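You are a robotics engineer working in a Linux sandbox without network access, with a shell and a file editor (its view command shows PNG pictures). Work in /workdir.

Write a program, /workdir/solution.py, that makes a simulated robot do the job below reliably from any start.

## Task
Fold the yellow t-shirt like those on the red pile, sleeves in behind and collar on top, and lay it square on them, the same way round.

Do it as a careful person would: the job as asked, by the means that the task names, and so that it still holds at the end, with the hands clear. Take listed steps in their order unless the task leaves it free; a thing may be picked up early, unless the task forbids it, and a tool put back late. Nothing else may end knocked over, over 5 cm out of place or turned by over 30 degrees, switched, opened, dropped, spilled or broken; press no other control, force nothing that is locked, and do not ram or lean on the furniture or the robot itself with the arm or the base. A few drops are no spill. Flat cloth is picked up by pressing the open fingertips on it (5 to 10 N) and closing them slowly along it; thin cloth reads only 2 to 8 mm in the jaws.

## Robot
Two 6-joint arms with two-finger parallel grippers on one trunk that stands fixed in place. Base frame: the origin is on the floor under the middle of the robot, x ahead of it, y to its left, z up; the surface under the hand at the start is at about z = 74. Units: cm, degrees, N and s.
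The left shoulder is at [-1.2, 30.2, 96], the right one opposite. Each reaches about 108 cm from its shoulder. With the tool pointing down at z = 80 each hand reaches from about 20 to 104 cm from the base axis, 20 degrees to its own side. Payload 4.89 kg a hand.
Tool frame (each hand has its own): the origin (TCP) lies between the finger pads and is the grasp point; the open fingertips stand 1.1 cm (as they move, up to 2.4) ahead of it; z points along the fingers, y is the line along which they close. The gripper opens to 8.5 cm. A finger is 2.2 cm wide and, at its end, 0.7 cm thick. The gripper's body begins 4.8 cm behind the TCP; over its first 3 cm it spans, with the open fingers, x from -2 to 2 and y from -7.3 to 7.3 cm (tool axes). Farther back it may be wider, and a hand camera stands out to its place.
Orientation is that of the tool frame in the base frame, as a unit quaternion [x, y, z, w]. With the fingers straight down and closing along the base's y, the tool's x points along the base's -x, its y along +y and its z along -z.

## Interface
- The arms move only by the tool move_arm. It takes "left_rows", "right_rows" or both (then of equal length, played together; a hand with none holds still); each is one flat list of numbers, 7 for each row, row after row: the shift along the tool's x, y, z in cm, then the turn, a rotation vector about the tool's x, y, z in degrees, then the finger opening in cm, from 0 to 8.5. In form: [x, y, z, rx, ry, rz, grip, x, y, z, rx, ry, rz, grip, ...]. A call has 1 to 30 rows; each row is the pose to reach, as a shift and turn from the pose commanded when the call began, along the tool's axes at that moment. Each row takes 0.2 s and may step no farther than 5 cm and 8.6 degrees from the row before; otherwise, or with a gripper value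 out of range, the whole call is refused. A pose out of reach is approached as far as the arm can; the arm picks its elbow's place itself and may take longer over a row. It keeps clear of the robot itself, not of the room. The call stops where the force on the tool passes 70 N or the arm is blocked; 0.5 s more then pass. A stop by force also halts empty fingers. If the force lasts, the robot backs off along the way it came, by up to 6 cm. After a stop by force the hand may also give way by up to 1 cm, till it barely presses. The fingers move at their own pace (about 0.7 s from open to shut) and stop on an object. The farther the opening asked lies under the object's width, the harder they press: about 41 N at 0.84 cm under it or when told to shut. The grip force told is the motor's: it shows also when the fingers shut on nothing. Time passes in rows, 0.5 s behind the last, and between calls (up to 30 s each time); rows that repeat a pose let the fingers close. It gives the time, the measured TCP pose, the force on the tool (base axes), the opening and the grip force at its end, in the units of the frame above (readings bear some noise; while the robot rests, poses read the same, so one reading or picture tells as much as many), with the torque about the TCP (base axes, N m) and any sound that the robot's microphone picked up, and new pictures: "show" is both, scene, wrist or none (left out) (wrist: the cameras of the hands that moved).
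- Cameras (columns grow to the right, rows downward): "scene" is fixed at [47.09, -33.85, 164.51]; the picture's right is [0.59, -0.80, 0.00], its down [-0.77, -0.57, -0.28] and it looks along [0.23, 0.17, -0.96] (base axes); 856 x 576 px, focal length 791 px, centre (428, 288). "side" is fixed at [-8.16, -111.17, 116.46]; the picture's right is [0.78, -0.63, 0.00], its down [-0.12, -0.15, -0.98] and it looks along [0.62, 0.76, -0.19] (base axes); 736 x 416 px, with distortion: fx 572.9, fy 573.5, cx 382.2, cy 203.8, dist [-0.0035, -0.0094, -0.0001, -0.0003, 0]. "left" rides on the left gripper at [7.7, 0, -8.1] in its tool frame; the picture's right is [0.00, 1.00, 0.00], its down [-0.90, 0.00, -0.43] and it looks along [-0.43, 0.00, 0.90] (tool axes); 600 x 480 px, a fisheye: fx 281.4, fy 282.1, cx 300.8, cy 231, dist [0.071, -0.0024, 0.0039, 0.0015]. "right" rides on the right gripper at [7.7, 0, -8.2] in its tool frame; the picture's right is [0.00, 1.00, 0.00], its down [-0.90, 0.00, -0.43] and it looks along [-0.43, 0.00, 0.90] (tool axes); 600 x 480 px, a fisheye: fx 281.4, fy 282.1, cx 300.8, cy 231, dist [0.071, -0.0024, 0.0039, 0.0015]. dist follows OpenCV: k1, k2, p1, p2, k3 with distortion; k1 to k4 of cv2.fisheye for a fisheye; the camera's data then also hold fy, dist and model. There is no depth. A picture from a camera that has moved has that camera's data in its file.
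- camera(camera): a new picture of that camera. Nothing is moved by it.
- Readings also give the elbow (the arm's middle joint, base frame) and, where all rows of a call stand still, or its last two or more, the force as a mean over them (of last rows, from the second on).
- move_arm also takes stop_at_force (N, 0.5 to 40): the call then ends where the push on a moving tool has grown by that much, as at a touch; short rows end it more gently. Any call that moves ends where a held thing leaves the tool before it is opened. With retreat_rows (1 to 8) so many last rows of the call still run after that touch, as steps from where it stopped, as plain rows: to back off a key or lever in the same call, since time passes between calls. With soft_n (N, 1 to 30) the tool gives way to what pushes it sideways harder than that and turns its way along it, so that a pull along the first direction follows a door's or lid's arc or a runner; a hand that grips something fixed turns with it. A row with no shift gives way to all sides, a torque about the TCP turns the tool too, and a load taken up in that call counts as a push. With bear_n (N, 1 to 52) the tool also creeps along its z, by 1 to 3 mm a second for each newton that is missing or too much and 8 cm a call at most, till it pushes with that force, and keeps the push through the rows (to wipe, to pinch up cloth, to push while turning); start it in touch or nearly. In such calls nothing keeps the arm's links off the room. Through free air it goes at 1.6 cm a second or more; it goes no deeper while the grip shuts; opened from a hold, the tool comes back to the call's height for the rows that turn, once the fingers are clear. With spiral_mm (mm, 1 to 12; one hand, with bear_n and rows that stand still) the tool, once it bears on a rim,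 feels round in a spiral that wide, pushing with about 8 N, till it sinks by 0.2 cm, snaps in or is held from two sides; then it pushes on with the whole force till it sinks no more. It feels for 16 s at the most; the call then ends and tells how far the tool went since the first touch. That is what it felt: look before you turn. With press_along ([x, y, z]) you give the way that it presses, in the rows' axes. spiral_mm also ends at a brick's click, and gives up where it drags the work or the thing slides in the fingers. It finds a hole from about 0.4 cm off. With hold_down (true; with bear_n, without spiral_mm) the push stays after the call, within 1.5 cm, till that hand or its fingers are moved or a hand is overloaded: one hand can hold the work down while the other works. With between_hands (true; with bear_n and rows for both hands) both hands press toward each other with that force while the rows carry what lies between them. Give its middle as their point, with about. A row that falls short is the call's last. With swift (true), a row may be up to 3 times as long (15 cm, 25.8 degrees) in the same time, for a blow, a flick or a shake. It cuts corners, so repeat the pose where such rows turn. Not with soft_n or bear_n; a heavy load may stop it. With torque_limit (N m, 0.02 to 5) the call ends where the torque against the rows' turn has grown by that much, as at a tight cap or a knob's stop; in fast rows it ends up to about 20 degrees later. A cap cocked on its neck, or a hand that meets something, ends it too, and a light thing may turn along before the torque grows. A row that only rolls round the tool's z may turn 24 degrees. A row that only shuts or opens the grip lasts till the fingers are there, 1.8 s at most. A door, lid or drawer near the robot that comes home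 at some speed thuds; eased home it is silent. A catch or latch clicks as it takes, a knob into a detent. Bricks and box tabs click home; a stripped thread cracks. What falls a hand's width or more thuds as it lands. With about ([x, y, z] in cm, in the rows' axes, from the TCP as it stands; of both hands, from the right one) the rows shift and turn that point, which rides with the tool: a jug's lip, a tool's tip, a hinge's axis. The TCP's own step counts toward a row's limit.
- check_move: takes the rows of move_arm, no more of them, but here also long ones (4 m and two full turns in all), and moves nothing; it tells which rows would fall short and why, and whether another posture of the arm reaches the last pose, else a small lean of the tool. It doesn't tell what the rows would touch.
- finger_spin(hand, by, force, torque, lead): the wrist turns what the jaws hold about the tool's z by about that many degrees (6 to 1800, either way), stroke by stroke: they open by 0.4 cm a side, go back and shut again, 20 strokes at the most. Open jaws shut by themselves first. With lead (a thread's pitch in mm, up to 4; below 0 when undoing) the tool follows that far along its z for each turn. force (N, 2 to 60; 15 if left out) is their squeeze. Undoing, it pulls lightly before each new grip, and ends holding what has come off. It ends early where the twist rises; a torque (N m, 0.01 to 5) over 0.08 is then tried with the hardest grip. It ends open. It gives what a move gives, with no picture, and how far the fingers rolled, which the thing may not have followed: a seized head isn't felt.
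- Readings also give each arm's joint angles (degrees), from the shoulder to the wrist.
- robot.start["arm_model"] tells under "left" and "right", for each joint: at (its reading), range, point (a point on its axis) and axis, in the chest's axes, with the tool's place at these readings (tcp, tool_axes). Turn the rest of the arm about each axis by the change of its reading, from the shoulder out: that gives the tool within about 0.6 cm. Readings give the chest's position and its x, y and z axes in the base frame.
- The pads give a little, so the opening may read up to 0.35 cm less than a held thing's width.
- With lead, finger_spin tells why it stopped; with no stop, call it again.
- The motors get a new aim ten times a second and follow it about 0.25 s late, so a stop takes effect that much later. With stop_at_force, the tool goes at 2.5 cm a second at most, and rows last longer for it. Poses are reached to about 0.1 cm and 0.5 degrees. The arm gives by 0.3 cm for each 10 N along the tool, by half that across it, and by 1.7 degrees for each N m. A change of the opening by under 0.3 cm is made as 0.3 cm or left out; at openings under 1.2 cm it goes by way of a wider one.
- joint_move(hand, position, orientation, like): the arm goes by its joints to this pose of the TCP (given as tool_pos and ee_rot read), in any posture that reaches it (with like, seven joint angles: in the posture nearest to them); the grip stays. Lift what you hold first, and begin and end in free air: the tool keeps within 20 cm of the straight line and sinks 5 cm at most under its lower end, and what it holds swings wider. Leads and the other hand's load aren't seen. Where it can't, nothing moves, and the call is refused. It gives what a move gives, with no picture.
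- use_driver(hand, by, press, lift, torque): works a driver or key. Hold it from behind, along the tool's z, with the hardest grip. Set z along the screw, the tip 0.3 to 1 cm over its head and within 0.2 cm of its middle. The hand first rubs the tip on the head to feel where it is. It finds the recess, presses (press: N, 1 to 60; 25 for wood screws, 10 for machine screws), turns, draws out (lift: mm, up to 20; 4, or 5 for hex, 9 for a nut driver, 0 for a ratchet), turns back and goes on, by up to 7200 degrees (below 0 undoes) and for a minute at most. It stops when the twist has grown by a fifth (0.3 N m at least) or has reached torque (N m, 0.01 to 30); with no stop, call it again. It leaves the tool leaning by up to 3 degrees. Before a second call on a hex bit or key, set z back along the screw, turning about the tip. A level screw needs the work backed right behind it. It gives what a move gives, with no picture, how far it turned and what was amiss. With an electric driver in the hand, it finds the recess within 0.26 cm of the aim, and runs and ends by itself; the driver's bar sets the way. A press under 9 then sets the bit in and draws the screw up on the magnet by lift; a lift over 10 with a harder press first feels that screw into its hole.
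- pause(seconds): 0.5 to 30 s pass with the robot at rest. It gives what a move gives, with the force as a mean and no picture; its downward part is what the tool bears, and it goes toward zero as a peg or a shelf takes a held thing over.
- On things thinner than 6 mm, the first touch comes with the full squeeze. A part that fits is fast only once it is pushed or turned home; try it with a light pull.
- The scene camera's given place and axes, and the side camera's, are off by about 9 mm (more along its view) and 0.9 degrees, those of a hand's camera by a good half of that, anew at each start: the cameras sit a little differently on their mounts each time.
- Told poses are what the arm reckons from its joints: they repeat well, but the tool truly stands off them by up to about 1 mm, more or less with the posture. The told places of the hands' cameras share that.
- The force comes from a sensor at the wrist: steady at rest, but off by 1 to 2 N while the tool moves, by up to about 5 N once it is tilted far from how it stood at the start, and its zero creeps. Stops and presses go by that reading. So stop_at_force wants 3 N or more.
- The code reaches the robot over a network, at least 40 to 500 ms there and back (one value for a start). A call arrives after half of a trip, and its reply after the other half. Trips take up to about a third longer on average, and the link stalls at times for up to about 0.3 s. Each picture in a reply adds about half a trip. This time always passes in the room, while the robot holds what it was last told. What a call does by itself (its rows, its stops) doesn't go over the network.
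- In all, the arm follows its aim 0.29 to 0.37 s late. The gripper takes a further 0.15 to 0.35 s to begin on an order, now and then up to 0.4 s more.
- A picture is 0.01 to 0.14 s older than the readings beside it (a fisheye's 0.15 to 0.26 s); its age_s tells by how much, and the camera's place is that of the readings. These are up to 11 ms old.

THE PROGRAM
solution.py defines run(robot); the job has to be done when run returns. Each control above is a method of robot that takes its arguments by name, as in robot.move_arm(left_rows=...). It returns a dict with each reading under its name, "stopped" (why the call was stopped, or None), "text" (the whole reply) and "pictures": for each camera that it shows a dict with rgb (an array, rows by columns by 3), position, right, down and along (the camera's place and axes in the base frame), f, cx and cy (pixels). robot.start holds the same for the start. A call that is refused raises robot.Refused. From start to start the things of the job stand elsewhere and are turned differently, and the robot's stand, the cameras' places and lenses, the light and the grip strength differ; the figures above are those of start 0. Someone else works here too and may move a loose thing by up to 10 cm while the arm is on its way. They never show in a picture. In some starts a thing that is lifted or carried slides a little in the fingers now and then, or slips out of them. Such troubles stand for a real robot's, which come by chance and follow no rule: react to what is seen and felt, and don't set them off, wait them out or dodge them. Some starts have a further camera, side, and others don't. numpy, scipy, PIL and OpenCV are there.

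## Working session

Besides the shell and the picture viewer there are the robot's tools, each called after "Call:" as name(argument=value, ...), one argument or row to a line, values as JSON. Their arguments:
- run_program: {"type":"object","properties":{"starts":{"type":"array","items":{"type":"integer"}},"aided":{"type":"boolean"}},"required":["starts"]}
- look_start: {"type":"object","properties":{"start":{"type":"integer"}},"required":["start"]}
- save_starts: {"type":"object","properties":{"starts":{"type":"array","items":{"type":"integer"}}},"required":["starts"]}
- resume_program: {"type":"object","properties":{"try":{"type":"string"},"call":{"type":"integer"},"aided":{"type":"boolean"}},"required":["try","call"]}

Start 0 reads:
time_s: 0.0
left_tool_pos: [55.84, -4.37, 104.85]
left_ee_rot: [0.0, 1.0, 0.001, -0.001]
left_ft_force: [0.0, 0.0, 0.0]
left_moment: [0.0, 0.0, 0.0]
left_grip_width: 8.53
left_grip_force: 0.1
left_joint angles: [31.6, 25.1, 0.0, 72.9, 97.8, 90.1, 31.6]
left_elbow: [21.01, 32.02, 134.5]
right_tool_pos: [47.7, -47.15, 103.45]
right_ee_rot: [-0.001, 1.0, -0.001, 0.001]
right_ft_force: [0.0, 0.0, 0.0]
right_moment: [0.0, 0.0, 0.0]
right_grip_width: 8.53
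right_grip_force: 0.1
right_joint angles: [-25.6, -11.0, 0.0, 115.9, 105.0, 90.0, -25.7]
right_elbow: [-1.01, -37.9, 137.7]
chest position: [-0.01, 0.01, 96.0]
chest axes: [[1.0, 0.0004, 0.0], [-0.0004, 1.0, 0.0], [0.0, 0.0, 1.0]]
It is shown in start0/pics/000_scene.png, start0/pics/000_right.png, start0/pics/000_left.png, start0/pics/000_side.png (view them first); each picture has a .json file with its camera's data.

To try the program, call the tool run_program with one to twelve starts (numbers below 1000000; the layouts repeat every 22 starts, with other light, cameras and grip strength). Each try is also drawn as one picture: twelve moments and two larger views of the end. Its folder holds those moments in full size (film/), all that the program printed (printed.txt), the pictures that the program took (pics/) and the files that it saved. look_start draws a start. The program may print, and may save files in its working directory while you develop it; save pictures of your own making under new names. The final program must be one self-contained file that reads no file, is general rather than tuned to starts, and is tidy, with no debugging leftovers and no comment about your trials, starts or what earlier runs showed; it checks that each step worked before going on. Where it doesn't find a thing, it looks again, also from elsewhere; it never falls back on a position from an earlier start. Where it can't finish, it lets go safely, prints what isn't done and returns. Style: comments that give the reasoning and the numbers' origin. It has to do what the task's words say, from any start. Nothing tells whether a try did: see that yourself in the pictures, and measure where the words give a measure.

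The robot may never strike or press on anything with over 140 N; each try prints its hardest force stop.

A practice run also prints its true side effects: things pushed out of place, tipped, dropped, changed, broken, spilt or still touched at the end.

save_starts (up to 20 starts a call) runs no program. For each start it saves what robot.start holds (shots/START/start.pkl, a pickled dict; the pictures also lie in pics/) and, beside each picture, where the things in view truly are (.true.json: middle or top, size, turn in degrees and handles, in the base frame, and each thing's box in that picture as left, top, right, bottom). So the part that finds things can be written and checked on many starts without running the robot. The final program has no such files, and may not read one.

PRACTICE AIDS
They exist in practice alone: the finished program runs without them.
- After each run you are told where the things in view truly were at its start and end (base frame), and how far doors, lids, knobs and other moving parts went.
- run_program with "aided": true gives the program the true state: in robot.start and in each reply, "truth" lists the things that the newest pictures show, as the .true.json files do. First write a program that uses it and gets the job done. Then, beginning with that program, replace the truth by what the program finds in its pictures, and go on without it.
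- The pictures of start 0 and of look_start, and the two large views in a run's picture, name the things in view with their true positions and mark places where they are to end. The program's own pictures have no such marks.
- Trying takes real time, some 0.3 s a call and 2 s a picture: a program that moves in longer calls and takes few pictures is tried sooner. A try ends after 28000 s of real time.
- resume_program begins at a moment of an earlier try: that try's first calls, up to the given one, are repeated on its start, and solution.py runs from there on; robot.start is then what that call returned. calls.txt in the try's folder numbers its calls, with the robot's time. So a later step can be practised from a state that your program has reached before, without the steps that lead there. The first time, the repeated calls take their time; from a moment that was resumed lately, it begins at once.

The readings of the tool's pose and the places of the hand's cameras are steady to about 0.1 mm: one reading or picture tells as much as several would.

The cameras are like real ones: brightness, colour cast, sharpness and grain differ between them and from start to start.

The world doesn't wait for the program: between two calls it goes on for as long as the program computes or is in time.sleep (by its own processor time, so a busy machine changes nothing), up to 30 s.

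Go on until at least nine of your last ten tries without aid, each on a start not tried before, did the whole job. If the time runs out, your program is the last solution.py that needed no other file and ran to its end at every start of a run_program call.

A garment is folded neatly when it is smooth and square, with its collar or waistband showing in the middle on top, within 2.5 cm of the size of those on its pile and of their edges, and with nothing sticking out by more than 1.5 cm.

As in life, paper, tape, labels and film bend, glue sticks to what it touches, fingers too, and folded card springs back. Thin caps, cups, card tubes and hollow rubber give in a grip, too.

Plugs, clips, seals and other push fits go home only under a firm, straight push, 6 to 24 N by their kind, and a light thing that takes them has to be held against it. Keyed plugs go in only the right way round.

```bash
cd /workdir; ls -laR . | head -50; cat start0/pics/*.json; nproc; free -g; python3 -V; pip list 2>/dev/null
```

```text
.:
total 16
drwxr-xr-x  4 agent agent 4096 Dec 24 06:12 .
drwxr-xr-x 22 root  root  4096 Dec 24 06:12 ..
drwxr-xr-x  2 agent agent 4096 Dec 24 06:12 pics
drwxr-xr-x  3 agent agent 4096 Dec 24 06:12 start0

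./pics:
total 8
drwxr-xr-x 2 agent agent 4096 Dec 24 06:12 .
drwxr-xr-x 4 agent agent 4096 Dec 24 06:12 ..

./start0:
total 12
drwxr-xr-x 3 agent agent 4096 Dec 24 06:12 .
drwxr-xr-x 4 agent agent 4096 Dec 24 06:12 ..
drwxr-xr-x 2 agent agent 4096 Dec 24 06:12 pics

./start0/pics:
total 1536
drwxr-xr-x 2 agent agent   4096 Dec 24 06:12 .
drwxr-xr-x 3 agent agent   4096 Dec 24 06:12 ..
-rw-r--r-- 1 agent agent    264 Jan  1  1970 000_left.json
-rw-r--r-- 1 agent agent 316159 Jan  1  1970 000_left.png
-rw-r--r-- 1 agent agent    269 Jan  1  1970 000_right.json
-rw-r--r-- 1 agent agent 365748 Jan  1  1970 000_right.png
-rw-r--r-- 1 agent agent    196 Jan  1  1970 000_scene.json
-rw-r--r-- 1 agent agent 525113 Jan  1  1970 000_scene.png
-rw-r--r-- 1 agent agent    279 Jan  1  1970 000_side.json
-rw-r--r-- 1 agent agent 330107 Jan  1  1970 000_side.png
{"position": [48.04, -4.51, 113.02], "right": [0.0, 1.0, 0.0015], "down": [0.9034, -0.0007, 0.4288], "along": [0.4288, 0.0013, -0.9034], "f": 281.4, "cx": 300.8, "cy": 231.0, "fy": 282.1, "dist": [0.071, -0.0024, 0.0039, 0.0015], "model": "fisheye", "age_s": 0.25}{"position": [40.01, -47.06, 111.56], "right": [-0.002, 1.0, -0.0014], "down": [0.9024, 0.0024, 0.4309], "along": [0.4309, -0.0004, -0.9024], "f": 281.4, "cx": 300.8, "cy": 231.0, "fy": 282.1, "dist": [0.071, -0.0024, 0.0039, 0.0015], "model": "fisheye", "age_s": 0.21}{"position": [47.09, -33.85, 164.51], "right": [0.5938, -0.8046, 0.0], "down": [-0.7722, -0.5699, -0.2809], "along": [0.226, 0.1668, -0.9597], "f": 791.3, "cx": 428.0, "cy": 288.0, "age_s": 0.093}{"position": [-8.16, -111.17, 116.46], "right": [0.7754, -0.6315, 0.0], "down": [-0.1218, -0.1495, -0.9812], "along": [0.6196, 0.7609, -0.1928], "f": 572.9, "cx": 382.2, "cy": 203.8, "fy": 573.5, "dist": [-0.0035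, -0.0094, -0.0001, -0.0003, 0], "model": "radial", "age_s": 0.035}2
               total        used        free      shared  buff/cache   available
Mem:               3           0           3           0           0           3
Swap:              0           0           0
Python 3.13.15
```

View /workdir/start0/pics/000_scene.png

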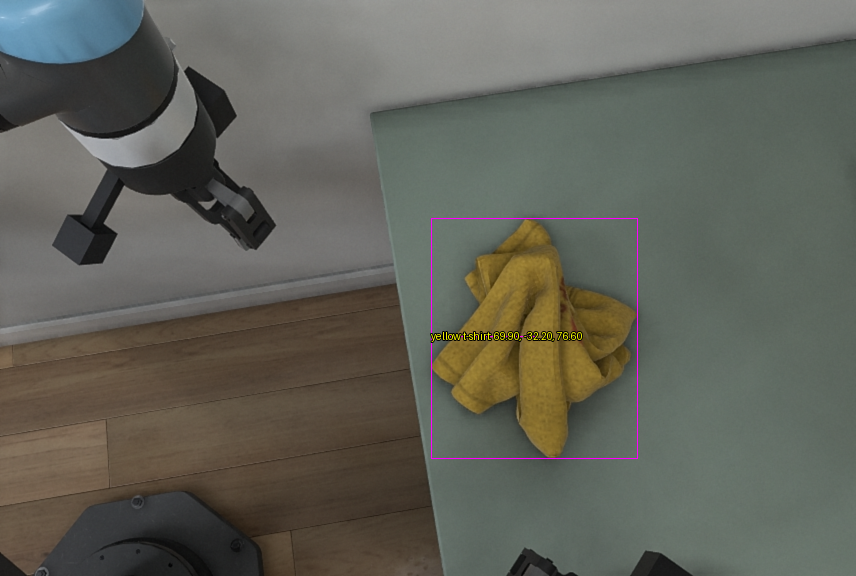

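View /workdir/start0/pics/000_right.png

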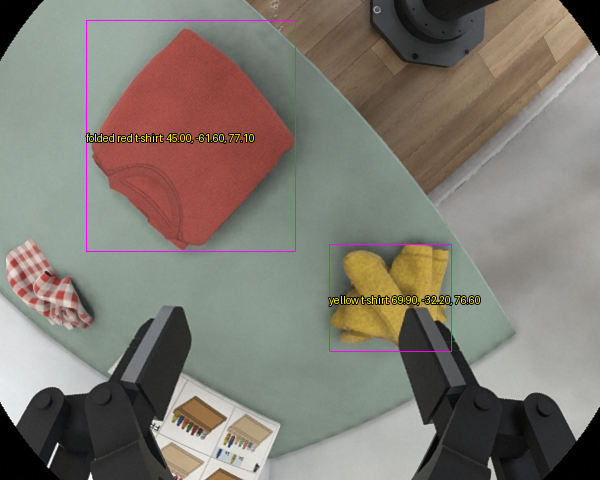

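View /workdir/start0/pics/000_left.png

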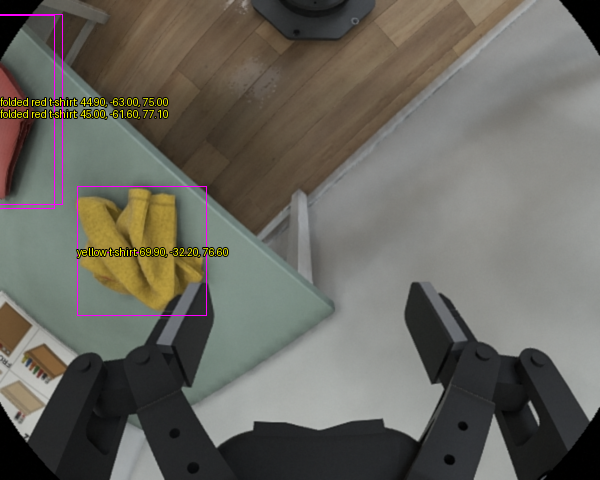

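View /workdir/start0/pics/000_side.png

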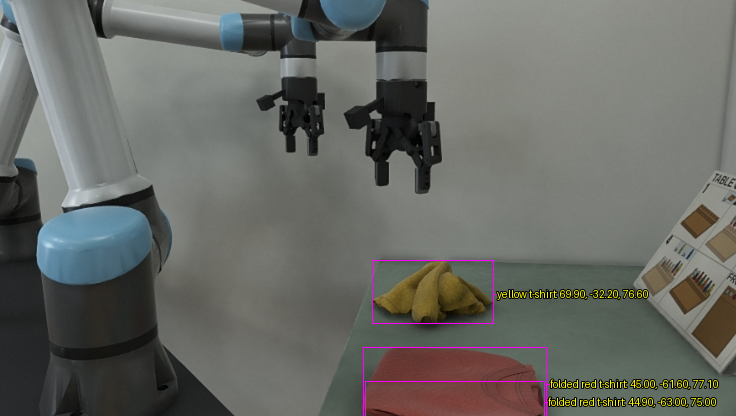

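Call:
save_starts(
  starts=[0,1,2,3,4,5,6,7,8,9,10,11,12,13,14,15,16,17,18,19],
)

```text
shots/0: start.pkl, pics/000_scene.true.json, pics/000_right.true.json, pics/000_left.true.json, pics/000_side.true.json
shots/1: start.pkl, pics/000_scene.true.json, pics/000_right.true.json, pics/000_left.true.json, pics/000_side.true.json
shots/2: start.pkl, pics/000_scene.true.json, pics/000_right.true.json, pics/000_left.true.json, pics/000_side.true.json
shots/3: start.pkl, pics/000_scene.true.json, pics/000_right.true.json, pics/000_left.true.json, pics/000_side.true.json
shots/4: start.pkl, pics/000_scene.true.json, pics/000_right.true.json, pics/000_left.true.json, pics/000_side.true.json
shots/5: start.pkl, pics/000_scene.true.json, pics/000_right.true.json, pics/000_left.true.json, pics/000_side.true.json
shots/6: start.pkl, pics/000_scene.true.json, pics/000_right.true.json, pics/000_left.true.json, pics/000_side.true.json
shots/7: start.pkl, pics/000_scene.true.json, pics/000_right.true.json, pics/000_left.true.json, pics/000_side.true.json
shots/8: start.pkl, pics/000_scene.true.json, pics/000_right.true.json, pics/000_left.true.json, pics/000_side.true.json
shots/9: start.pkl, pics/000_scene.true.json, pics/000_right.true.json, pics/000_left.true.json, pics/000_side.true.json
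shots/10: start.pkl, pics/000_scene.true.json, pics/000_right.true.json, pics/000_left.true.json, pics/000_side.true.json
shots/11: start.pkl, pics/000_scene.true.json, pics/000_right.true.json, pics/000_left.true.json, pics/000_side.true.json
shots/12: start.pkl, pics/000_scene.true.json, pics/000_right.true.json, pics/000_left.true.json, pics/000_side.true.json
shots/13: start.pkl, pics/000_scene.true.json, pics/000_right.true.json, pics/000_left.true.json, pics/000_side.true.json
shots/14: start.pkl, pics/000_scene.true.json, pics/000_right.true.json, pics/000_left.true.json, pics/000_side.true.json
shots/15: start.pkl, pics/000_scene.true.json, pics/000_right.true.json, pics/000_left.true.json, pics/000_side.true.json
shots/16: start.pkl, pics/000_scene.true.json, pics/000_right.true.json, pics/000_left.true.json, pics/000_side.true.json
shots/17: start.pkl, pics/000_scene.true.json, pics/000_right.true.json, pics/000_left.true.json, pics/000_side.true.json
shots/18: start.pkl, pics/000_scene.true.json, pics/000_right.true.json, pics/000_left.true.json, pics/000_side.true.json
shots/19: start.pkl, pics/000_scene.true.json, pics/000_right.true.json, pics/000_left.true.json, pics/000_side.true.json
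```

Call:
save_starts(
  starts=[20,21,22,23],
)

```text
shots/20: start.pkl, pics/000_scene.true.json, pics/000_right.true.json, pics/000_left.true.json, pics/000_side.true.json
shots/21: start.pkl, pics/000_scene.true.json, pics/000_right.true.json, pics/000_left.true.json, pics/000_side.true.json
shots/22: start.pkl, pics/000_scene.true.json, pics/000_right.true.json, pics/000_left.true.json, pics/000_side.true.json
shots/23: start.pkl, pics/000_scene.true.json, pics/000_right.true.json, pics/000_left.true.json, pics/000_side.true.json
```

```bash
cd /workdir; ls shots/0/pics; cat shots/0/pics/*.true.json; python3 -c "
import pickle,numpy as np, cv2, scipy, PIL
print(np.__version__, cv2.__version__, scipy.__version__)
d=pickle.load(open('shots/0/start.pkl','rb'))
for k,v in d.items():
    if k=='pictures':
        for c,p in v.items(): print(c,{a:(b if a!='rgb' else b.shape) for a,b in p.items()})
    else: print(k,v)
"; which gcc g++ cc; python3 -c "import matplotlib"; python3 -c "import numba"; python3 -c "import torch"; python3 -c "import sklearn"; ls $(python3 -c "import numpy,os;print(os.path.dirname(os.path.dirname(numpy.__file__)))")
```

```text
000_left.json
000_left.png
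000_left.true.json
000_right.json
000_right.png
000_right.true.json
000_scene.json
000_scene.png
000_scene.true.json
000_side.json
000_side.png
000_side.true.json
{"time_s": 0.0, "things": [{"name": "yellow t-shirt", "centre": [69.9, -32.2, 76.6], "corners": [[81.5, -22.8, 74.8], [60.2, -23.7, 74.5], [59.2, -40.2, 76.9], [79.2, -39.8, 74.3]], "top_z": 82.0, "own_corners": [[64.9, -28.9, 74.6], [70.3, -28.5, 74.2], [67.7, -34.9, 74.1], [82.0, -24.0, 74.7]], "lies_open": 0.2, "neck": [75.3, -33.4, 74.2], "box": [77, 186, 206, 315]}, {"name": "folded red t-shirt", "centre": [45.0, -61.6, 77.1], "size": [21.5, 24.4, 2.1], "yaw": -137.0, "tilt": 0, "foot_top_z": [76.1, 78.1], "box": [-50, 15, 54, 208]}, {"name": "folded red t-shirt", "centre": [44.9, -63.0, 75.0], "size": [21.5, 24.4, 2.1], "yaw": -140.0, "tilt": 0, "foot_top_z": [73.8, 76.2], "box": [-47, 14, 62, 204]}]}{"time_s": 0.0, "things": [{"name": "yellow t-shirt", "centre": [69.9, -32.2, 76.6], "corners": [[81.5, -22.8, 74.8], [60.2, -23.7, 74.5], [59.2, -40.2, 76.9], [79.2, -39.8, 74.3]], "top_z": 82.0, "own_corners": [[64.9, -28.9, 74.6], [70.3, -28.5, 74.2], [67.7, -34.9, 74.1], [82.0, -24.0, 74.7]], "lies_open": 0.2, "neck": [75.3, -33.4, 74.2], "box": [329, 244, 451, 351]}, {"name": "folded red t-shirt", "centre": [45.0, -61.6, 77.1], "size": [21.5, 24.4, 2.1], "yaw": -137.0, "tilt": 0, "foot_top_z": [76.1, 78.1], "box": [86, 20, 295, 251]}, {"name": "folded red t-shirt", "centre": [44.9, -63.0, 75.0], "size": [21.5, 24.4, 2.1], "yaw": -140.0, "tilt": 0, "foot_top_z": [73.8, 76.2]}]}{"time_s": 0.0, "things": [{"name": "yellow t-shirt", "centre": [69.9, -32.2, 76.6], "corners": [[81.5, -22.8, 74.8], [60.2, -23.7, 74.5], [59.2, -40.2, 76.9], [79.2, -39.8, 74.3]], "top_z": 82.0, "own_corners": [[64.9, -28.9, 74.6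], [70.3, -28.5, 74.2], [67.7, -34.9, 74.1], [82.0, -24.0, 74.7]], "lies_open": 0.2, "neck": [75.3, -33.4, 74.2], "box": [431, 218, 637, 458]}, {"name": "folded red t-shirt", "centre": [45.0, -61.6, 77.1], "size": [21.5, 24.4, 2.1], "yaw": -137.0, "tilt": 0, "foot_top_z": [76.1, 78.1]}, {"name": "folded red t-shirt", "centre": [44.9, -63.0, 75.0], "size": [21.5, 24.4, 2.1], "yaw": -140.0, "tilt": 0, "foot_top_z": [73.8, 76.2]}]}{"time_s": 0.0, "things": [{"name": "yellow t-shirt", "centre": [69.9, -32.2, 76.6], "corners": [[81.5, -22.8, 74.8], [60.2, -23.7, 74.5], [59.2, -40.2, 76.9], [79.2, -39.8, 74.3]], "top_z": 82.0, "own_corners": [[64.9, -28.9, 74.6], [70.3, -28.5, 74.2], [67.7, -34.9, 74.1], [82.0, -24.0, 74.7]], "lies_open": 0.2, "neck": [75.3, -33.4, 74.2], "box": [372, 260, 493, 323]}, {"name": "folded red t-shirt", "centre": [45.0, -61.6, 77.1], "size": [21.5, 24.4, 2.1], "yaw": -137.0, "tilt": 0, "foot_top_z": [76.1, 78.1], "box": [363, 347, 546, 423]}, {"name": "folded red t-shirt", "centre": [44.9, -63.0, 75.0], "size": [21.5, 24.4, 2.1], "yaw": -140.0, "tilt": 0, "foot_top_z": [73.8, 76.2], "box": [365, 381, 544, 423]}]}2.3.5 4.12.0 1.16.1
stopped None
text time_s: 0.0
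left_tool_pos: [55.84, -4.37, 104.85]
left_ee_rot: [0.0, 1.0, 0.001, -0.001]
left_ft_force: [0.0, 0.0, 0.0]
left_moment: [0.0, 0.0, 0.0]
left_grip_width: 8.53
left_grip_force: 0.1
left_joint angles: [31.6, 25.1, 0.0, 72.9, 97.8, 90.1, 31.6]
left_elbow: [21.01, 32.02, 134.5]
right_tool_pos: [47.7, -47.15, 103.45]
right_ee_rot: [-0.001, 1.0, -0.001, 0.001]
right_ft_force: [0.0, 0.0, 0.0]
right_moment: [0.0, 0.0, 0.0]
right_grip_width: 8.53
right_grip_force: 0.1
right_joint angles: [-25.6, -11.0, 0.0, 115.9, 105.0, 90.0, -25.7]
right_elbow: [-1.01, -37.9, 137.7]
chest position: [-0.01, 0.01, 96.0]
chest axes: [[1.0, 0.0004, 0.0], [-0.0004, 1.0, 0.0], [0.0, 0.0, 1.0]]
time_s 0.0
left_tool_pos [55.84, -4.37, 104.85]
left_ee_rot [0.0, 1.0, 0.001, -0.001]
left_ft_force [0.0, 0.0, 0.0]
left_moment [0.0, 0.0, 0.0]
left_grip_width 8.53
left_grip_force 0.1
left_joint angles [31.6, 25.1, 0.0, 72.9, 97.8, 90.1, 31.6]
left_elbow [21.01, 32.02, 134.5]
right_tool_pos [47.7, -47.15, 103.45]
right_ee_rot [-0.001, 1.0, -0.001, 0.001]
right_ft_force [0.0, 0.0, 0.0]
right_moment [0.0, 0.0, 0.0]
right_grip_width 8.53
right_grip_force 0.1
right_joint angles [-25.6, -11.0, 0.0, 115.9, 105.0, 90.0, -25.7]
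right_elbow [-1.01, -37.9, 137.7]
chest position [-0.01, 0.01, 96.0]
chest axes [[1.0, 0.0004, 0.0], [-0.0004, 1.0, 0.0], [0.0, 0.0, 1.0]]
scene {'position': array([ 47.09, -33.85, 164.51]), 'right': array([ 0.5938, -0.8046,  0.    ]), 'down': array([-0.7722, -0.5699, -0.2809]), 'along': array([ 0.226 ,  0.1668, -0.9597]), 'f': 791.3, 'cx': 428.0, 'cy': 288.0, 'age_s': 0.093, 'rgb': (576, 856, 3)}
right {'position': array([ 40.01, -47.06, 111.56]), 'right': array([-0.002 ,  1.    , -0.0014]), 'down': array([0.9024, 0.0024, 0.4309]), 'along': array([ 4.309e-01, -4.000e-04, -9.024e-01]), 'f': 281.4, 'cx': 300.8, 'cy': 231.0, 'fy': 282.1, 'dist': array([ 0.071 , -0.0024,  0.0039,  0.0015]), 'model': 'fisheye', 'age_s': 0.21, 'rgb': (480, 600, 3)}
left {'position': array([ 48.04,  -4.51, 113.02]), 'right': array([0.    , 1.    , 0.0015]), 'down': array([ 9.034e-01, -7.000e-04,  4.288e-01]), 'along': array([ 0.4288,  0.0013, -0.9034]), 'f': 281.4, 'cx': 300.8, 'cy': 231.0, 'fy': 282.1, 'dist': array([ 0.071 , -0.0024,  0.0039,  0.0015]), 'model': 'fisheye', 'age_s': 0.25, 'rgb': (480, 600, 3)}
side {'position': array([  -8.16, -111.17,  116.46]), 'right': array([ 0.7754, -0.6315,  0.    ]), 'down': array([-0.1218, -0.1495, -0.9812]), 'along': array([ 0.6196,  0.7609, -0.1928]), 'f': 572.9, 'cx': 382.2, 'cy': 203.8, 'fy': 573.5, 'dist': array([-0.0035, -0.0094, -0.0001, -0.0003,  0.    ]), 'model': 'radial', 'age_s': 0.035, 'rgb': (416, 736, 3)}
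arm_model {'left': {'at': [31.63, 25.08, 0.0, 72.87, 97.81, 90.05, 31.61], 'range': [[-170.0, 170.0], [-95.0, 112.0], [0.0, 0.0], [2.0, 164.0], [-66.0, 273.0], [-170.0, 170.0], [-175.0, 175.0]], 'point': [[6.0, 42.0, 0.0], [-1.24, 30.25, 0.0], [-1.24, 30.25, 0.0], [20.97, 31.96, 38.49], [54.03, 11.6, 33.07], [47.37, 0.78, 33.07], [55.87, -4.44, 23.04]], 'axis': [[0.0, 0.0, -1.0], [0.5244, 0.8515, 0.0], [0.0, 0.0, 0.0], [0.5244, 0.8515, 0.0], [-0.5244, -0.8515, 0.0], [0.8515, -0.5244, -0.0025], [0.0016, -0.0021, 1.0]], 'slides': [False, False, False, False, False, False, False], 'tcp': [55.84, -4.41, 8.84], 'tool_axes': [[-1.0, 0.0003, 0.0016], [0.0003, 1.0, 0.0021], [-0.0016, 0.0021, -1.0]]}, 'right': {'at': [-25.63, -10.99, 0.0, 115.89, 104.98, 90.04, -25.75], 'range': [[-170.0, 170.0], [-95.0, 112.0], [0.0, 0.0], [2.0, 164.0], [-66.0, 273.0], [-170.0, 170.0], [-175.0, 175.0]], 'point': [[6.0, -42.0, 0.0], [11.97, -29.56, 0.0], [11.97, -29.56, 0.0], [-1.0, -37.86, 41.72], [33.15, -54.25, 31.64], [38.64, -42.8, 31.64], [47.67, -47.14, 21.66]], 'axis': [[0.0, 0.0, 1.0], [0.4326, 0.9016, 0.0], [0.0, 0.0, 0.0], [0.4326, 0.9016, 0.0], [-0.4326, -0.9016, 0.0], [-0.9016, 0.4326, -0.0014], [0.001, -0.0012, -1.0]], 'slides': [False, False, False, False, False, False, False], 'tcp': [47.68, -47.16, 7.45], 'tool_axes': [[-1.0, -0.002, -0.001], [-0.002, 1.0, -0.0012], [0.001, -0.0012, -1.0]]}}
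OpenGL
PIL
__pycache__
absl
absl_py-2.2.2.dist-info
etils
etils-1.12.0.dist-info
fsspec
fsspec-2024.12.0.dist-info
glfw
glfw-2.10.0.dist-info
importlib_resources
importlib_resources-6.4.4.dist-info
mujoco
mujoco-3.10.0.dist-info
mujoco.libs
numpy
numpy-2.3.5.dist-info
numpy.libs
pillow-12.3.0.dist-info
pillow.libs
pyopengl-3.1.10.dist-info
scipy
scipy-1.16.1.dist-info
scipy.libs
typing_extensions-4.15.0.dist-info
typing_extensions.py
zipp
zipp-3.21.0.dist-infowhich: no gcc in (/usr/local/sbin:/usr/local/bin:/usr/sbin:/usr/bin:/sbin:/bin)
which: no g++ in (/usr/local/sbin:/usr/local/bin:/usr/sbin:/usr/bin:/sbin:/bin)
which: no cc in (/usr/local/sbin:/usr/local/bin:/usr/sbin:/usr/bin:/sbin:/bin)
Traceback (most recent call last):
  File "<string>", line 1, in <module>
    import matplotlib
ModuleNotFoundError: No module named 'matplotlib'
Traceback (most recent call last):
  File "<string>", line 1, in <module>
    import numba
ModuleNotFoundError: No module named 'numba'
Traceback (most recent call last):
  File "<string>", line 1, in <module>
    import torch
ModuleNotFoundError: No module named 'torch'
Traceback (most recent call last):
  File "<string>", line 1, in <module>
    import sklearn
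ModuleNotFoundError: No module named 'sklearn'
```

```bash
cd /workdir; mkdir -p v; cat > mont.py <<'E'
import cv2,numpy as np,sys
def mont(ims,cols,w,labels=None):
    out=[]
    h=int(w*ims[0].shape[0]/ims[0].shape[1])
    for i,im in enumerate(ims):
        s=min(w/im.shape[1],h/im.shape[0])
        r=cv2.resize(im,None,fx=s,fy=s,interpolation=cv2.INTER_AREA if s<1 else cv2.INTER_CUBIC)[:h,:w]
        t=np.zeros((h,w,3),np.uint8); t[:r.shape[0],:r.shape[1]]=r
        if labels: cv2.putText(t,str(labels[i]),(4,16),0,0.5,(255,0,255),1,cv2.LINE_AA)
        out.append(t)
    while len(out)%cols: out.append(np.zeros_like(out[0]))
    return np.vstack([np.hstack(out[i:i+cols]) for i in range(0,len(out),cols)])
if __name__=='__main__':
    o,cols,w=sys.argv[1],int(sys.argv[2]),int(sys.argv[3])
    fs=sys.argv[4:]
    cv2.imwrite(o,mont([cv2.imread(f) for f in fs],cols,w,['/'.join([x for x in f.split('/') if x not in('pics','shots','tries')])[-28:-4] for f in fs]))
E
python3 mont.py v/a.png 4 428 $(for i in $(seq 0 23); do echo shots/$i/pics/000_scene.png; done)
python3 mont.py v/b.png 6 300 $(for i in $(seq 0 23); do echo shots/$i/pics/000_right.png; done)
python3 mont.py v/c.png 6 300 $(for i in $(seq 0 23); do echo shots/$i/pics/000_left.png; done)
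python3 - <<'E'
import pickle,json,glob
for i in range(24):
    d=pickle.load(open(f'shots/{i}/start.pkl','rb'))
    T={}
    for f in glob.glob(f'shots/{i}/pics/*.true.json'):
        j=json.load(open(f))
        for t in (j if isinstance(j,list) else j.get('things',[])):
            T[json.dumps({k:v for k,v in t.items() if k!='box'})]=1
    print(i,d['left_tool_pos'],d['right_tool_pos'],d['pictures']['scene']['position'],d['chest position'] if 'chest position' in d else '')
    for t in T: print('    ',t)
E
```

```text
0 [55.84, -4.37, 104.85] [47.7, -47.15, 103.45] [ 47.09 -33.85 164.51] [-0.01, 0.01, 96.0]
     {"name": "yellow t-shirt", "centre": [69.9, -32.2, 76.6], "corners": [[81.5, -22.8, 74.8], [60.2, -23.7, 74.5], [59.2, -40.2, 76.9], [79.2, -39.8, 74.3]], "top_z": 82.0, "own_corners": [[64.9, -28.9, 74.6], [70.3, -28.5, 74.2], [67.7, -34.9, 74.1], [82.0, -24.0, 74.7]], "lies_open": 0.2, "neck": [75.3, -33.4, 74.2]}
     {"name": "folded red t-shirt", "centre": [45.0, -61.6, 77.1], "size": [21.5, 24.4, 2.1], "yaw": -137.0, "tilt": 0, "foot_top_z": [76.1, 78.1]}
     {"name": "folded red t-shirt", "centre": [44.9, -63.0, 75.0], "size": [21.5, 24.4, 2.1], "yaw": -140.0, "tilt": 0, "foot_top_z": [73.8, 76.2]}
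1 [47.35, -2.43, 110.7] [50.94, -60.39, 100.64] [ 30.76 -22.53 168.64] [-0.02, 0.0, 95.98]
     {"name": "yellow t-shirt", "centre": [67.7, -35.4, 76.6], "corners": [[78.3, -24.9, 74.8], [57.2, -27.9, 74.5], [57.8, -44.5, 77.0], [77.6, -42.1, 74.3]], "top_z": 82.0, "own_corners": [[62.4, -32.6, 74.6], [67.7, -31.7, 74.2], [65.7, -38.3, 74.1], [78.8, -26.0, 74.7]], "lies_open": 0.2, "neck": [73.2, -36.1, 74.2]}
     {"name": "folded red t-shirt", "centre": [38.8, -66.1, 77.1], "size": [21.5, 24.4, 2.1], "yaw": -128.0, "tilt": 0, "foot_top_z": [76.1, 78.1]}
     {"name": "folded red t-shirt", "centre": [39.7, -67.2, 75.0], "size": [21.5, 24.4, 2.1], "yaw": -130.0, "tilt": 0, "foot_top_z": [73.8, 76.2]}
2 [56.06, -0.45, 105.86] [45.79, -49.4, 106.56] [ 89.74 -28.35 198.78] [0.02, -0.0, 96.0]
     {"name": "yellow t-shirt", "centre": [78.9, -34.7, 76.6], "corners": [[88.0, -22.9, 74.8], [67.5, -28.8, 74.5], [70.4, -45.1, 77.0], [89.8, -40.0, 74.3]], "top_z": 82.0, "own_corners": [[73.3, -32.7, 74.6], [78.4, -31.0, 74.2], [77.4, -37.9, 74.1], [88.7, -23.9, 74.7]], "lies_open": 0.2, "neck": [84.5, -34.6, 74.2]}
     {"name": "folded red t-shirt", "centre": [58.4, -67.9, 77.1], "size": [21.5, 24.4, 2.1], "yaw": -150.0, "tilt": 0, "foot_top_z": [76.1, 78.1]}
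     {"name": "folded red t-shirt", "centre": [58.0, -69.2, 75.0], "size": [21.5, 24.4, 2.1], "yaw": -153.0, "tilt": 0, "foot_top_z": [73.8, 76.2]}
3 [47.2, -4.07, 110.71] [49.16, -46.95, 110.5] [ 25.9  -26.1  164.27] [-0.01, 0.01, 96.0]
     {"name": "yellow t-shirt", "centre": [76.5, -38.4, 76.6], "corners": [[80.6, -24.0, 74.8], [63.7, -37.1, 74.5], [72.3, -51.1, 76.9], [88.4, -39.3, 74.3]], "top_z": 82.0, "own_corners": [[70.5, -38.6, 74.6], [74.6, -35.2, 74.2], [76.2, -41.9, 74.1], [81.6, -24.7, 74.7]], "lies_open": 0.2, "neck": [81.6, -36.3, 74.2]}
     {"name": "folded red t-shirt", "centre": [54.9, -69.7, 77.1], "size": [21.5, 24.4, 2.1], "yaw": -135.0, "tilt": 0, "foot_top_z": [76.1, 78.1]}
     {"name": "folded red t-shirt", "centre": [55.0, -70.9, 75.0], "size": [21.5, 24.4, 2.1], "yaw": -138.0, "tilt": 0, "foot_top_z": [73.8, 76.2]}
4 [55.95, 3.37, 102.44] [55.72, -56.28, 101.67] [ 69.38 -44.91 201.96] [0.0, -0.01, 95.98]
     {"name": "yellow t-shirt", "centre": [74.4, -39.2, 76.6], "corners": [[78.6, -24.8, 74.8], [61.6, -37.8, 74.5], [70.2, -51.9, 77.0], [86.4, -40.1, 74.3]], "top_z": 82.0, "own_corners": [[68.4, -39.4, 74.6], [72.6, -35.9, 74.2], [74.1, -42.7, 74.1], [79.6, -25.5, 74.7]], "lies_open": 0.2, "neck": [79.5, -37.1, 74.2]}
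     {"name": "folded red t-shirt", "centre": [49.4, -72.0, 77.1], "size": [21.5, 24.4, 2.1], "yaw": -164.0, "tilt": 0, "foot_top_z": [76.1, 78.1]}
     {"name": "folded red t-shirt", "centre": [49.3, -72.8, 75.0], "size": [21.5, 24.4, 2.1], "yaw": -167.0, "tilt": 0, "foot_top_z": [73.8, 76.2]}
5 [47.42, 0.13, 110.73] [45.79, -57.63, 101.42] [ 57.67 -34.42 171.97] [-0.01, -0.0, 96.0]
     {"name": "yellow t-shirt", "centre": [74.9, -36.0, 76.6], "corners": [[87.9, -28.5, 74.8], [66.7, -26.1, 74.5], [63.1, -42.3, 77.0], [82.9, -45.0, 74.3]], "top_z": 82.0, "own_corners": [[70.5, -32.0, 74.6], [75.9, -32.4, 74.2], [72.3, -38.3, 74.1], [88.1, -29.7, 74.7]], "lies_open": 0.2, "neck": [80.1, -38.0, 74.2]}
     {"name": "folded red t-shirt", "centre": [45.3, -58.4, 77.1], "size": [21.5, 24.4, 2.1], "yaw": -129.0, "tilt": 0, "foot_top_z": [76.1, 78.1]}
     {"name": "folded red t-shirt", "centre": [46.1, -59.6, 75.0], "size": [21.5, 24.4, 2.1], "yaw": -132.0, "tilt": 0, "foot_top_z": [73.8, 76.2]}
6 [47.46, 0.23, 110.68] [48.23, -45.93, 109.43] [ 75.06 -24.62 166.03] [-0.01, -0.0, 96.01]
     {"name": "yellow t-shirt", "centre": [68.6, -36.1, 76.6], "corners": [[77.0, -23.7, 74.8], [56.9, -30.8, 74.5], [60.7, -46.9, 77.0], [79.7, -40.7, 74.3]], "top_z": 82.0, "own_corners": [[62.9, -34.4, 74.6], [67.9, -32.4, 74.2], [67.2, -39.3, 74.1], [77.7, -24.7, 74.8]], "lies_open": 0.2, "neck": [74.1, -35.7, 74.2]}
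     {"name": "folded red t-shirt", "centre": [55.0, -69.9, 77.1], "size": [21.5, 24.4, 2.1], "yaw": -141.0, "tilt": 0, "foot_top_z": [76.1, 78.1]}
     {"name": "folded red t-shirt", "centre": [54.6, -71.5, 75.0], "size": [21.5, 24.4, 2.1], "yaw": -143.0, "tilt": 0, "foot_top_z": [73.8, 76.2]}
7 [47.45, -0.43, 110.36] [40.54, -44.99, 107.49] [ 77.63 -21.94 165.06] [0.0, -0.01, 95.98]
     {"name": "yellow t-shirt", "centre": [69.7, -31.8, 76.6], "corners": [[77.7, -19.1, 74.8], [57.8, -26.9, 74.5], [62.2, -42.8, 77.0], [80.9, -36.0, 74.3]], "top_z": 82.0, "own_corners": [[63.9, -30.3, 74.6], [68.9, -28.2, 74.2], [68.4, -35.0, 74.1], [78.4, -20.1, 74.7]], "lies_open": 0.21, "neck": [75.2, -31.2, 74.2]}
     {"name": "folded red t-shirt", "centre": [44.7, -70.2, 77.1], "size": [21.5, 24.4, 2.1], "yaw": -123.0, "tilt": 0, "foot_top_z": [76.1, 78.1]}
     {"name": "folded red t-shirt", "centre": [45.7, -71.1, 75.0], "size": [21.5, 24.4, 2.1], "yaw": -125.0, "tilt": 0, "foot_top_z": [73.8, 76.2]}
8 [47.11, -5.41, 110.7] [47.19, -55.55, 107.51] [ 77.52 -38.56 163.78] [-0.0, 0.01, 96.02]
     {"name": "yellow t-shirt", "centre": [68.9, -33.0, 76.6], "corners": [[79.0, -21.9, 74.8], [58.0, -26.0, 74.5], [59.5, -42.5, 77.0], [79.2, -39.1, 74.3]], "top_z": 82.0, "own_corners": [[63.5, -30.5, 74.6], [68.7, -29.2, 74.2], [67.1, -35.9, 74.1], [79.6, -23.0, 74.7]], "lies_open": 0.21, "neck": [74.4, -33.3, 74.2]}
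     {"name": "folded red t-shirt", "centre": [48.9, -77.4, 77.1], "size": [21.5, 24.4, 2.1], "yaw": -133.0, "tilt": 0, "foot_top_z": [76.1, 78.1]}
     {"name": "folded red t-shirt", "centre": [49.2, -78.6, 75.0], "size": [21.5, 24.4, 2.1], "yaw": -135.0, "tilt": 0, "foot_top_z": [73.8, 76.2]}
9 [56.04, 0.9, 101.75] [45.28, -55.87, 102.18] [ 67.43 -39.46 171.37] [-0.01, 0.01, 96.0]
     {"name": "yellow t-shirt", "centre": [84.7, -37.9, 76.6], "corners": [[97.9, -30.8, 74.8], [76.8, -27.8, 74.5], [72.7, -43.8, 77.0], [92.5, -47.1, 74.3]], "top_z": 82.0, "own_corners": [[80.5, -33.8, 74.6], [85.8, -34.3, 74.2], [82.1, -40.1, 74.1], [98.1, -32.0, 74.7]], "lies_open": 0.2, "neck": [89.8, -40.1, 74.2]}
     {"name": "folded red t-shirt", "centre": [48.9, -71.4, 77.1], "size": [21.5, 24.4, 2.1], "yaw": -149.0, "tilt": 0, "foot_top_z": [76.1, 78.1]}
     {"name": "folded red t-shirt", "centre": [48.4, -72.9, 75.0], "size": [21.5, 24.4, 2.1], "yaw": -151.0, "tilt": 0, "foot_top_z": [73.8, 76.2]}
10 [55.67, -6.22, 103.62] [45.48, -45.93, 101.2] [ 76.31 -17.7  163.72] [0.0, 0.01, 96.0]
     {"name": "yellow t-shirt", "centre": [80.7, -33.9, 76.6], "corners": [[94.1, -27.2, 74.8], [73.0, -23.5, 74.5], [68.5, -39.4, 76.9], [88.1, -43.3, 74.3]], "top_z": 82.0, "own_corners": [[76.5, -29.6, 74.6], [81.9, -30.3, 74.2], [77.9, -36.0, 74.1], [94.2, -28.4, 74.7]], "lies_open": 0.21, "neck": [85.7, -36.2, 74.2]}
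     {"name": "folded red t-shirt", "centre": [53.1, -63.3, 77.1], "size": [21.5, 24.4, 2.1], "yaw": -165.0, "tilt": 0, "foot_top_z": [76.1, 78.1]}
     {"name": "folded red t-shirt", "centre": [53.0, -64.1, 75.0], "size": [21.5, 24.4, 2.1], "yaw": -168.0, "tilt": 0, "foot_top_z": [73.8, 76.2]}
11 [56.04, -1.02, 109.42] [47.16, -52.92, 105.96] [ 80.86 -33.23 166.51] [0.0, -0.01, 95.99]
     {"name": "yellow t-shirt", "centre": [77.2, -36.7, 76.6], "corners": [[88.5, -26.8, 74.8], [67.2, -28.6, 74.5], [66.8, -45.1, 77.0], [86.8, -43.9, 74.3]], "top_z": 82.0, "own_corners": [[72.1, -33.6, 74.6], [77.5, -32.9, 74.2], [75.1, -39.4, 74.1], [88.9, -28.0, 74.7]], "lies_open": 0.2, "neck": [82.7, -37.7, 74.2]}
     {"name": "folded red t-shirt", "centre": [41.6, -69.4, 77.1], "size": [21.5, 24.4, 2.1], "yaw": -160.0, "tilt": 0, "foot_top_z": [76.1, 78.1]}
     {"name": "folded red t-shirt", "centre": [41.5, -70.3, 75.0], "size": [21.5, 24.4, 2.1], "yaw": -162.0, "tilt": 0, "foot_top_z": [73.8, 76.2]}
12 [46.99, -5.74, 110.55] [42.8, -51.93, 104.91] [ 52.89 -17.13 167.65] [0.0, -0.01, 96.0]
     {"name": "yellow t-shirt", "centre": [66.1, -39.2, 76.6], "corners": [[70.3, -24.9, 74.8], [53.3, -37.7, 74.5], [61.8, -51.9, 77.0], [78.0, -40.2, 74.3]], "top_z": 82.0, "own_corners": [[60.1, -39.3, 74.6], [64.3, -35.9, 74.2], [65.7, -42.7, 74.1], [71.3, -25.6, 74.7]], "lies_open": 0.2, "neck": [71.2, -37.1, 74.2]}
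     {"name": "folded red t-shirt", "centre": [50.7, -80.0, 77.1], "size": [21.5, 24.4, 2.1], "yaw": -130.0, "tilt": 0, "foot_top_z": [76.1, 78.1]}
     {"name": "folded red t-shirt", "centre": [51.5, -81.2, 75.0], "size": [21.5, 24.4, 2.1], "yaw": -132.0, "tilt": 0, "foot_top_z": [73.8, 76.2]}
13 [59.91, 0.25, 99.97] [45.48, -42.83, 106.28] [ 76.51 -25.23 164.48] [-0.01, -0.0, 96.01]
     {"name": "yellow t-shirt", "centre": [74.4, -40.3, 76.6], "corners": [[84.8, -29.5, 74.8], [63.7, -33.1, 74.5], [64.8, -49.6, 77.0], [84.6, -46.7, 74.3]], "top_z": 82.0, "own_corners": [[69.0, -37.7, 74.6], [74.3, -36.6, 74.2], [72.5, -43.2, 74.1], [85.3, -30.6, 74.7]], "lies_open": 0.2, "neck": [79.9, -40.8, 74.2]}
     {"name": "folded red t-shirt", "centre": [53.0, -67.1, 77.1], "size": [21.5, 24.4, 2.1], "yaw": -125.0, "tilt": 0, "foot_top_z": [76.1, 78.1]}
     {"name": "folded red t-shirt", "centre": [54.0, -68.0, 75.0], "size": [21.5, 24.4, 2.1], "yaw": -128.0, "tilt": 0, "foot_top_z": [73.8, 76.2]}
14 [56.0, 2.56, 104.68] [47.39, -58.56, 108.67] [ 74.41 -41.88 170.26] [0.01, 0.0, 95.99]
     {"name": "yellow t-shirt", "centre": [79.8, -39.4, 76.6], "corners": [[88.9, -27.5, 74.8], [68.4, -33.5, 74.5], [71.3, -49.8, 77.0], [90.6, -44.6, 74.3]], "top_z": 82.0, "own_corners": [[74.2, -37.4, 74.6], [79.3, -35.7, 74.2], [78.3, -42.5, 74.1], [89.5, -28.5, 74.7]], "lies_open": 0.2, "neck": [85.3, -39.3, 74.2]}
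     {"name": "folded red t-shirt", "centre": [64.1, -69.4, 77.1], "size": [21.5, 24.4, 2.1], "yaw": -115.0, "tilt": 0, "foot_top_z": [76.1, 78.1]}
     {"name": "folded red t-shirt", "centre": [65.1, -70.3, 75.0], "size": [21.5, 24.4, 2.1], "yaw": -117.0, "tilt": 0, "foot_top_z": [73.8, 76.2]}
15 [47.44, -1.85, 110.61] [46.15, -60.03, 104.95] [ 62.93 -49.48 205.65] [-0.01, 0.0, 95.99]
     {"name": "yellow t-shirt", "centre": [77.1, -35.9, 76.6], "corners": [[88.5, -26.1, 74.8], [67.2, -27.7, 74.5], [66.7, -44.2, 77.0], [86.7, -43.2, 74.3]], "top_z": 82.0, "own_corners": [[72.1, -32.8, 74.6], [77.4, -32.2, 74.2], [75.0, -38.6, 74.1], [88.9, -27.3, 74.7]], "lies_open": 0.2, "neck": [82.6, -36.9, 74.2]}
     {"name": "folded red t-shirt", "centre": [46.5, -79.3, 77.1], "size": [21.5, 24.4, 2.1], "yaw": -146.0, "tilt": 0, "foot_top_z": [76.1, 78.1]}
     {"name": "folded red t-shirt", "centre": [46.0, -80.9, 75.0], "size": [21.5, 24.4, 2.1], "yaw": -148.0, "tilt": 0, "foot_top_z": [73.8, 76.2]}
16 [56.05, 0.8, 107.77] [43.3, -42.65, 109.68] [ 67.45 -26.27 170.11] [-0.01, 0.01, 96.02]
     {"name": "yellow t-shirt", "centre": [79.9, -38.7, 76.6], "corners": [[87.7, -25.9, 74.8], [67.9, -34.0, 74.5], [72.5, -49.9, 76.9], [91.2, -42.7, 74.3]], "top_z": 82.0, "own_corners": [[74.1, -37.3, 74.6], [79.0, -35.1, 74.2], [78.7, -42.0, 74.1], [88.4, -26.9, 74.7]], "lies_open": 0.2, "neck": [85.4, -38.0, 74.2]}
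     {"name": "folded red t-shirt", "centre": [49.9, -71.3, 77.1], "size": [21.5, 24.4, 2.1], "yaw": -107.0, "tilt": 0, "foot_top_z": [76.1, 78.1]}
17 [56.01, -2.53, 106.92] [38.61, -45.97, 109.23] [ 77.42 -24.98 166.16] [-0.01, 0.01, 96.0]
     {"name": "yellow t-shirt", "centre": [74.4, -40.6, 76.6], "corners": [[85.3, -30.3, 74.8], [64.1, -33.0, 74.5], [64.4, -49.5, 77.0], [84.3, -47.5, 74.3]], "top_z": 82.0, "own_corners": [[69.2, -37.8, 74.6], [74.5, -36.9, 74.2], [72.4, -43.5, 74.1], [85.8, -31.5, 74.7]], "lies_open": 0.2, "neck": [79.9, -41.4, 74.2]}
     {"name": "folded red t-shirt", "centre": [43.7, -70.4, 77.1], "size": [21.5, 24.4, 2.1], "yaw": -116.0, "tilt": 0, "foot_top_z": [76.1, 78.1]}
     {"name": "folded red t-shirt", "centre": [44.8, -71.2, 75.0], "size": [21.5, 24.4, 2.1], "yaw": -119.0, "tilt": 0, "foot_top_z": [73.8, 76.2]}
18 [55.99, 2.83, 106.07] [39.49, -52.11, 109.66] [ 75.38 -18.45 168.42] [-0.02, 0.01, 95.99]
     {"name": "yellow t-shirt", "centre": [74.4, -37.1, 76.6], "corners": [[85.7, -27.3, 74.8], [64.4, -29.0, 74.5], [64.0, -45.5, 77.0], [83.9, -44.4, 74.3]], "top_z": 82.0, "own_corners": [[69.3, -34.0, 74.6], [74.6, -33.4, 74.2], [72.3, -39.9, 74.1], [86.1, -28.4, 74.7]], "lies_open": 0.2, "neck": [79.8, -38.1, 74.2]}
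     {"name": "folded red t-shirt", "centre": [45.4, -68.5, 77.1], "size": [21.5, 24.4, 2.1], "yaw": -134.0, "tilt": 0, "foot_top_z": [76.1, 78.1]}
     {"name": "folded red t-shirt", "centre": [45.5, -69.7, 75.0], "size": [21.5, 24.4, 2.1], "yaw": -136.0, "tilt": 0, "foot_top_z": [73.8, 76.2]}
19 [56.03, 0.91, 107.29] [47.31, -51.32, 104.97] [ 79.97 -15.15 168.84] [0.01, -0.0, 96.0]
     {"name": "yellow t-shirt", "centre": [89.0, -34.2, 76.6], "corners": [[101.6, -26.1, 74.8], [80.3, -24.7, 74.5], [77.5, -41.0, 76.9], [97.4, -42.8, 74.3]], "top_z": 82.0, "own_corners": [[84.4, -30.4, 74.6], [89.8, -30.6, 74.2], [86.5, -36.6, 74.1], [101.8, -27.3, 74.7]], "lies_open": 0.2, "neck": [94.2, -36.0, 74.2]}
     {"name": "folded red t-shirt", "centre": [57.7, -75.5, 77.1], "size": [21.5, 24.4, 2.1], "yaw": -122.0, "tilt": 0, "foot_top_z": [76.1, 78.1]}
     {"name": "folded red t-shirt", "centre": [58.8, -76.4, 75.0], "size": [21.5, 24.4, 2.1], "yaw": -125.0, "tilt": 0, "foot_top_z": [73.8, 76.2]}
20 [55.97, 2.79, 105.97] [53.56, -55.64, 109.09] [ 75.17 -13.79 167.88] [-0.02, -0.01, 96.01]
     {"name": "yellow t-shirt", "centre": [82.3, -35.9, 76.6], "corners": [[88.6, -22.3, 74.8], [69.8, -32.5, 74.5], [76.2, -47.8, 77.0], [94.0, -38.6, 74.3]], "top_z": 82.0, "own_corners": [[76.3, -35.1, 74.6], [81.0, -32.4, 74.2], [81.4, -39.3, 74.1], [89.4, -23.2, 74.7]], "lies_open": 0.21, "neck": [87.6, -34.6, 74.2]}
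     {"name": "folded red t-shirt", "centre": [57.8, -72.6, 77.1], "size": [21.5, 24.4, 2.1], "yaw": -103.0, "tilt": 0, "foot_top_z": [76.1, 78.1]}
     {"name": "folded red t-shirt", "centre": [58.6, -73.5, 75.0], "size": [21.5, 24.4, 2.1], "yaw": -106.0, "tilt": 0, "foot_top_z": [73.8, 76.2]}
21 [56.05, -1.06, 106.57] [37.53, -47.66, 101.11] [ 74.46 -13.99 164.86] [0.0, -0.0, 96.0]
     {"name": "yellow t-shirt", "centre": [69.5, -36.6, 76.6], "corners": [[76.6, -23.4, 74.8], [57.3, -32.5, 74.5], [62.7, -48.1, 77.0], [81.0, -40.1, 74.3]], "top_z": 82.0, "own_corners": [[63.6, -35.5, 74.6], [68.4, -33.0, 74.2], [68.4, -39.9, 74.1], [77.4, -24.4, 74.7]], "lies_open": 0.2, "neck": [74.9, -35.6, 74.2]}
     {"name": "folded red t-shirt", "centre": [56.6, -67.7, 77.1], "size": [21.5, 24.4, 2.1], "yaw": -122.0, "tilt": 0, "foot_top_z": [76.1, 78.1]}
     {"name": "folded red t-shirt", "centre": [57.7, -68.6, 75.0], "size": [21.5, 24.4, 2.1], "yaw": -125.0, "tilt": 0, "foot_top_z": [73.8, 76.2]}
22 [56.04, -0.3, 102.05] [49.6, -62.43, 105.78] [ 83.78 -34.48 164.72] [0.01, 0.01, 96.01]
     {"name": "yellow t-shirt", "centre": [69.9, -32.2, 76.6], "corners": [[81.5, -22.8, 74.8], [60.2, -23.7, 74.5], [59.2, -40.2, 76.9], [79.2, -39.8, 74.3]], "top_z": 82.0, "own_corners": [[64.9, -28.9, 74.6], [70.3, -28.5, 74.2], [67.7, -34.9, 74.1], [82.0, -24.0, 74.7]], "lies_open": 0.2, "neck": [75.3, -33.4, 74.2]}
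     {"name": "folded red t-shirt", "centre": [45.0, -61.6, 77.1], "size": [21.5, 24.4, 2.1], "yaw": -137.0, "tilt": 0, "foot_top_z": [76.1, 78.1]}
     {"name": "folded red t-shirt", "centre": [44.9, -63.0, 75.0], "size": [21.5, 24.4, 2.1], "yaw": -140.0, "tilt": 0, "foot_top_z": [73.8, 76.2]}
23 [56.01, 1.94, 106.99] [44.26, -55.62, 108.52] [ 83.88 -26.41 165.13] [-0.0, 0.0, 96.0]
     {"name": "yellow t-shirt", "centre": [67.7, -35.4, 76.6], "corners": [[78.3, -24.9, 74.8], [57.2, -27.9, 74.5], [57.8, -44.5, 77.0], [77.6, -42.1, 74.3]], "top_z": 82.0, "own_corners": [[62.4, -32.6, 74.6], [67.7, -31.7, 74.2], [65.7, -38.3, 74.1], [78.8, -26.0, 74.7]], "lies_open": 0.2, "neck": [73.2, -36.1, 74.2]}
     {"name": "folded red t-shirt", "centre": [38.8, -66.1, 77.1], "size": [21.5, 24.4, 2.1], "yaw": -128.0, "tilt": 0, "foot_top_z": [76.1, 78.1]}
     {"name": "folded red t-shirt", "centre": [39.7, -67.2, 75.0], "size": [21.5, 24.4, 2.1], "yaw": -130.0, "tilt": 0, "foot_top_z": [73.8, 76.2]}
```

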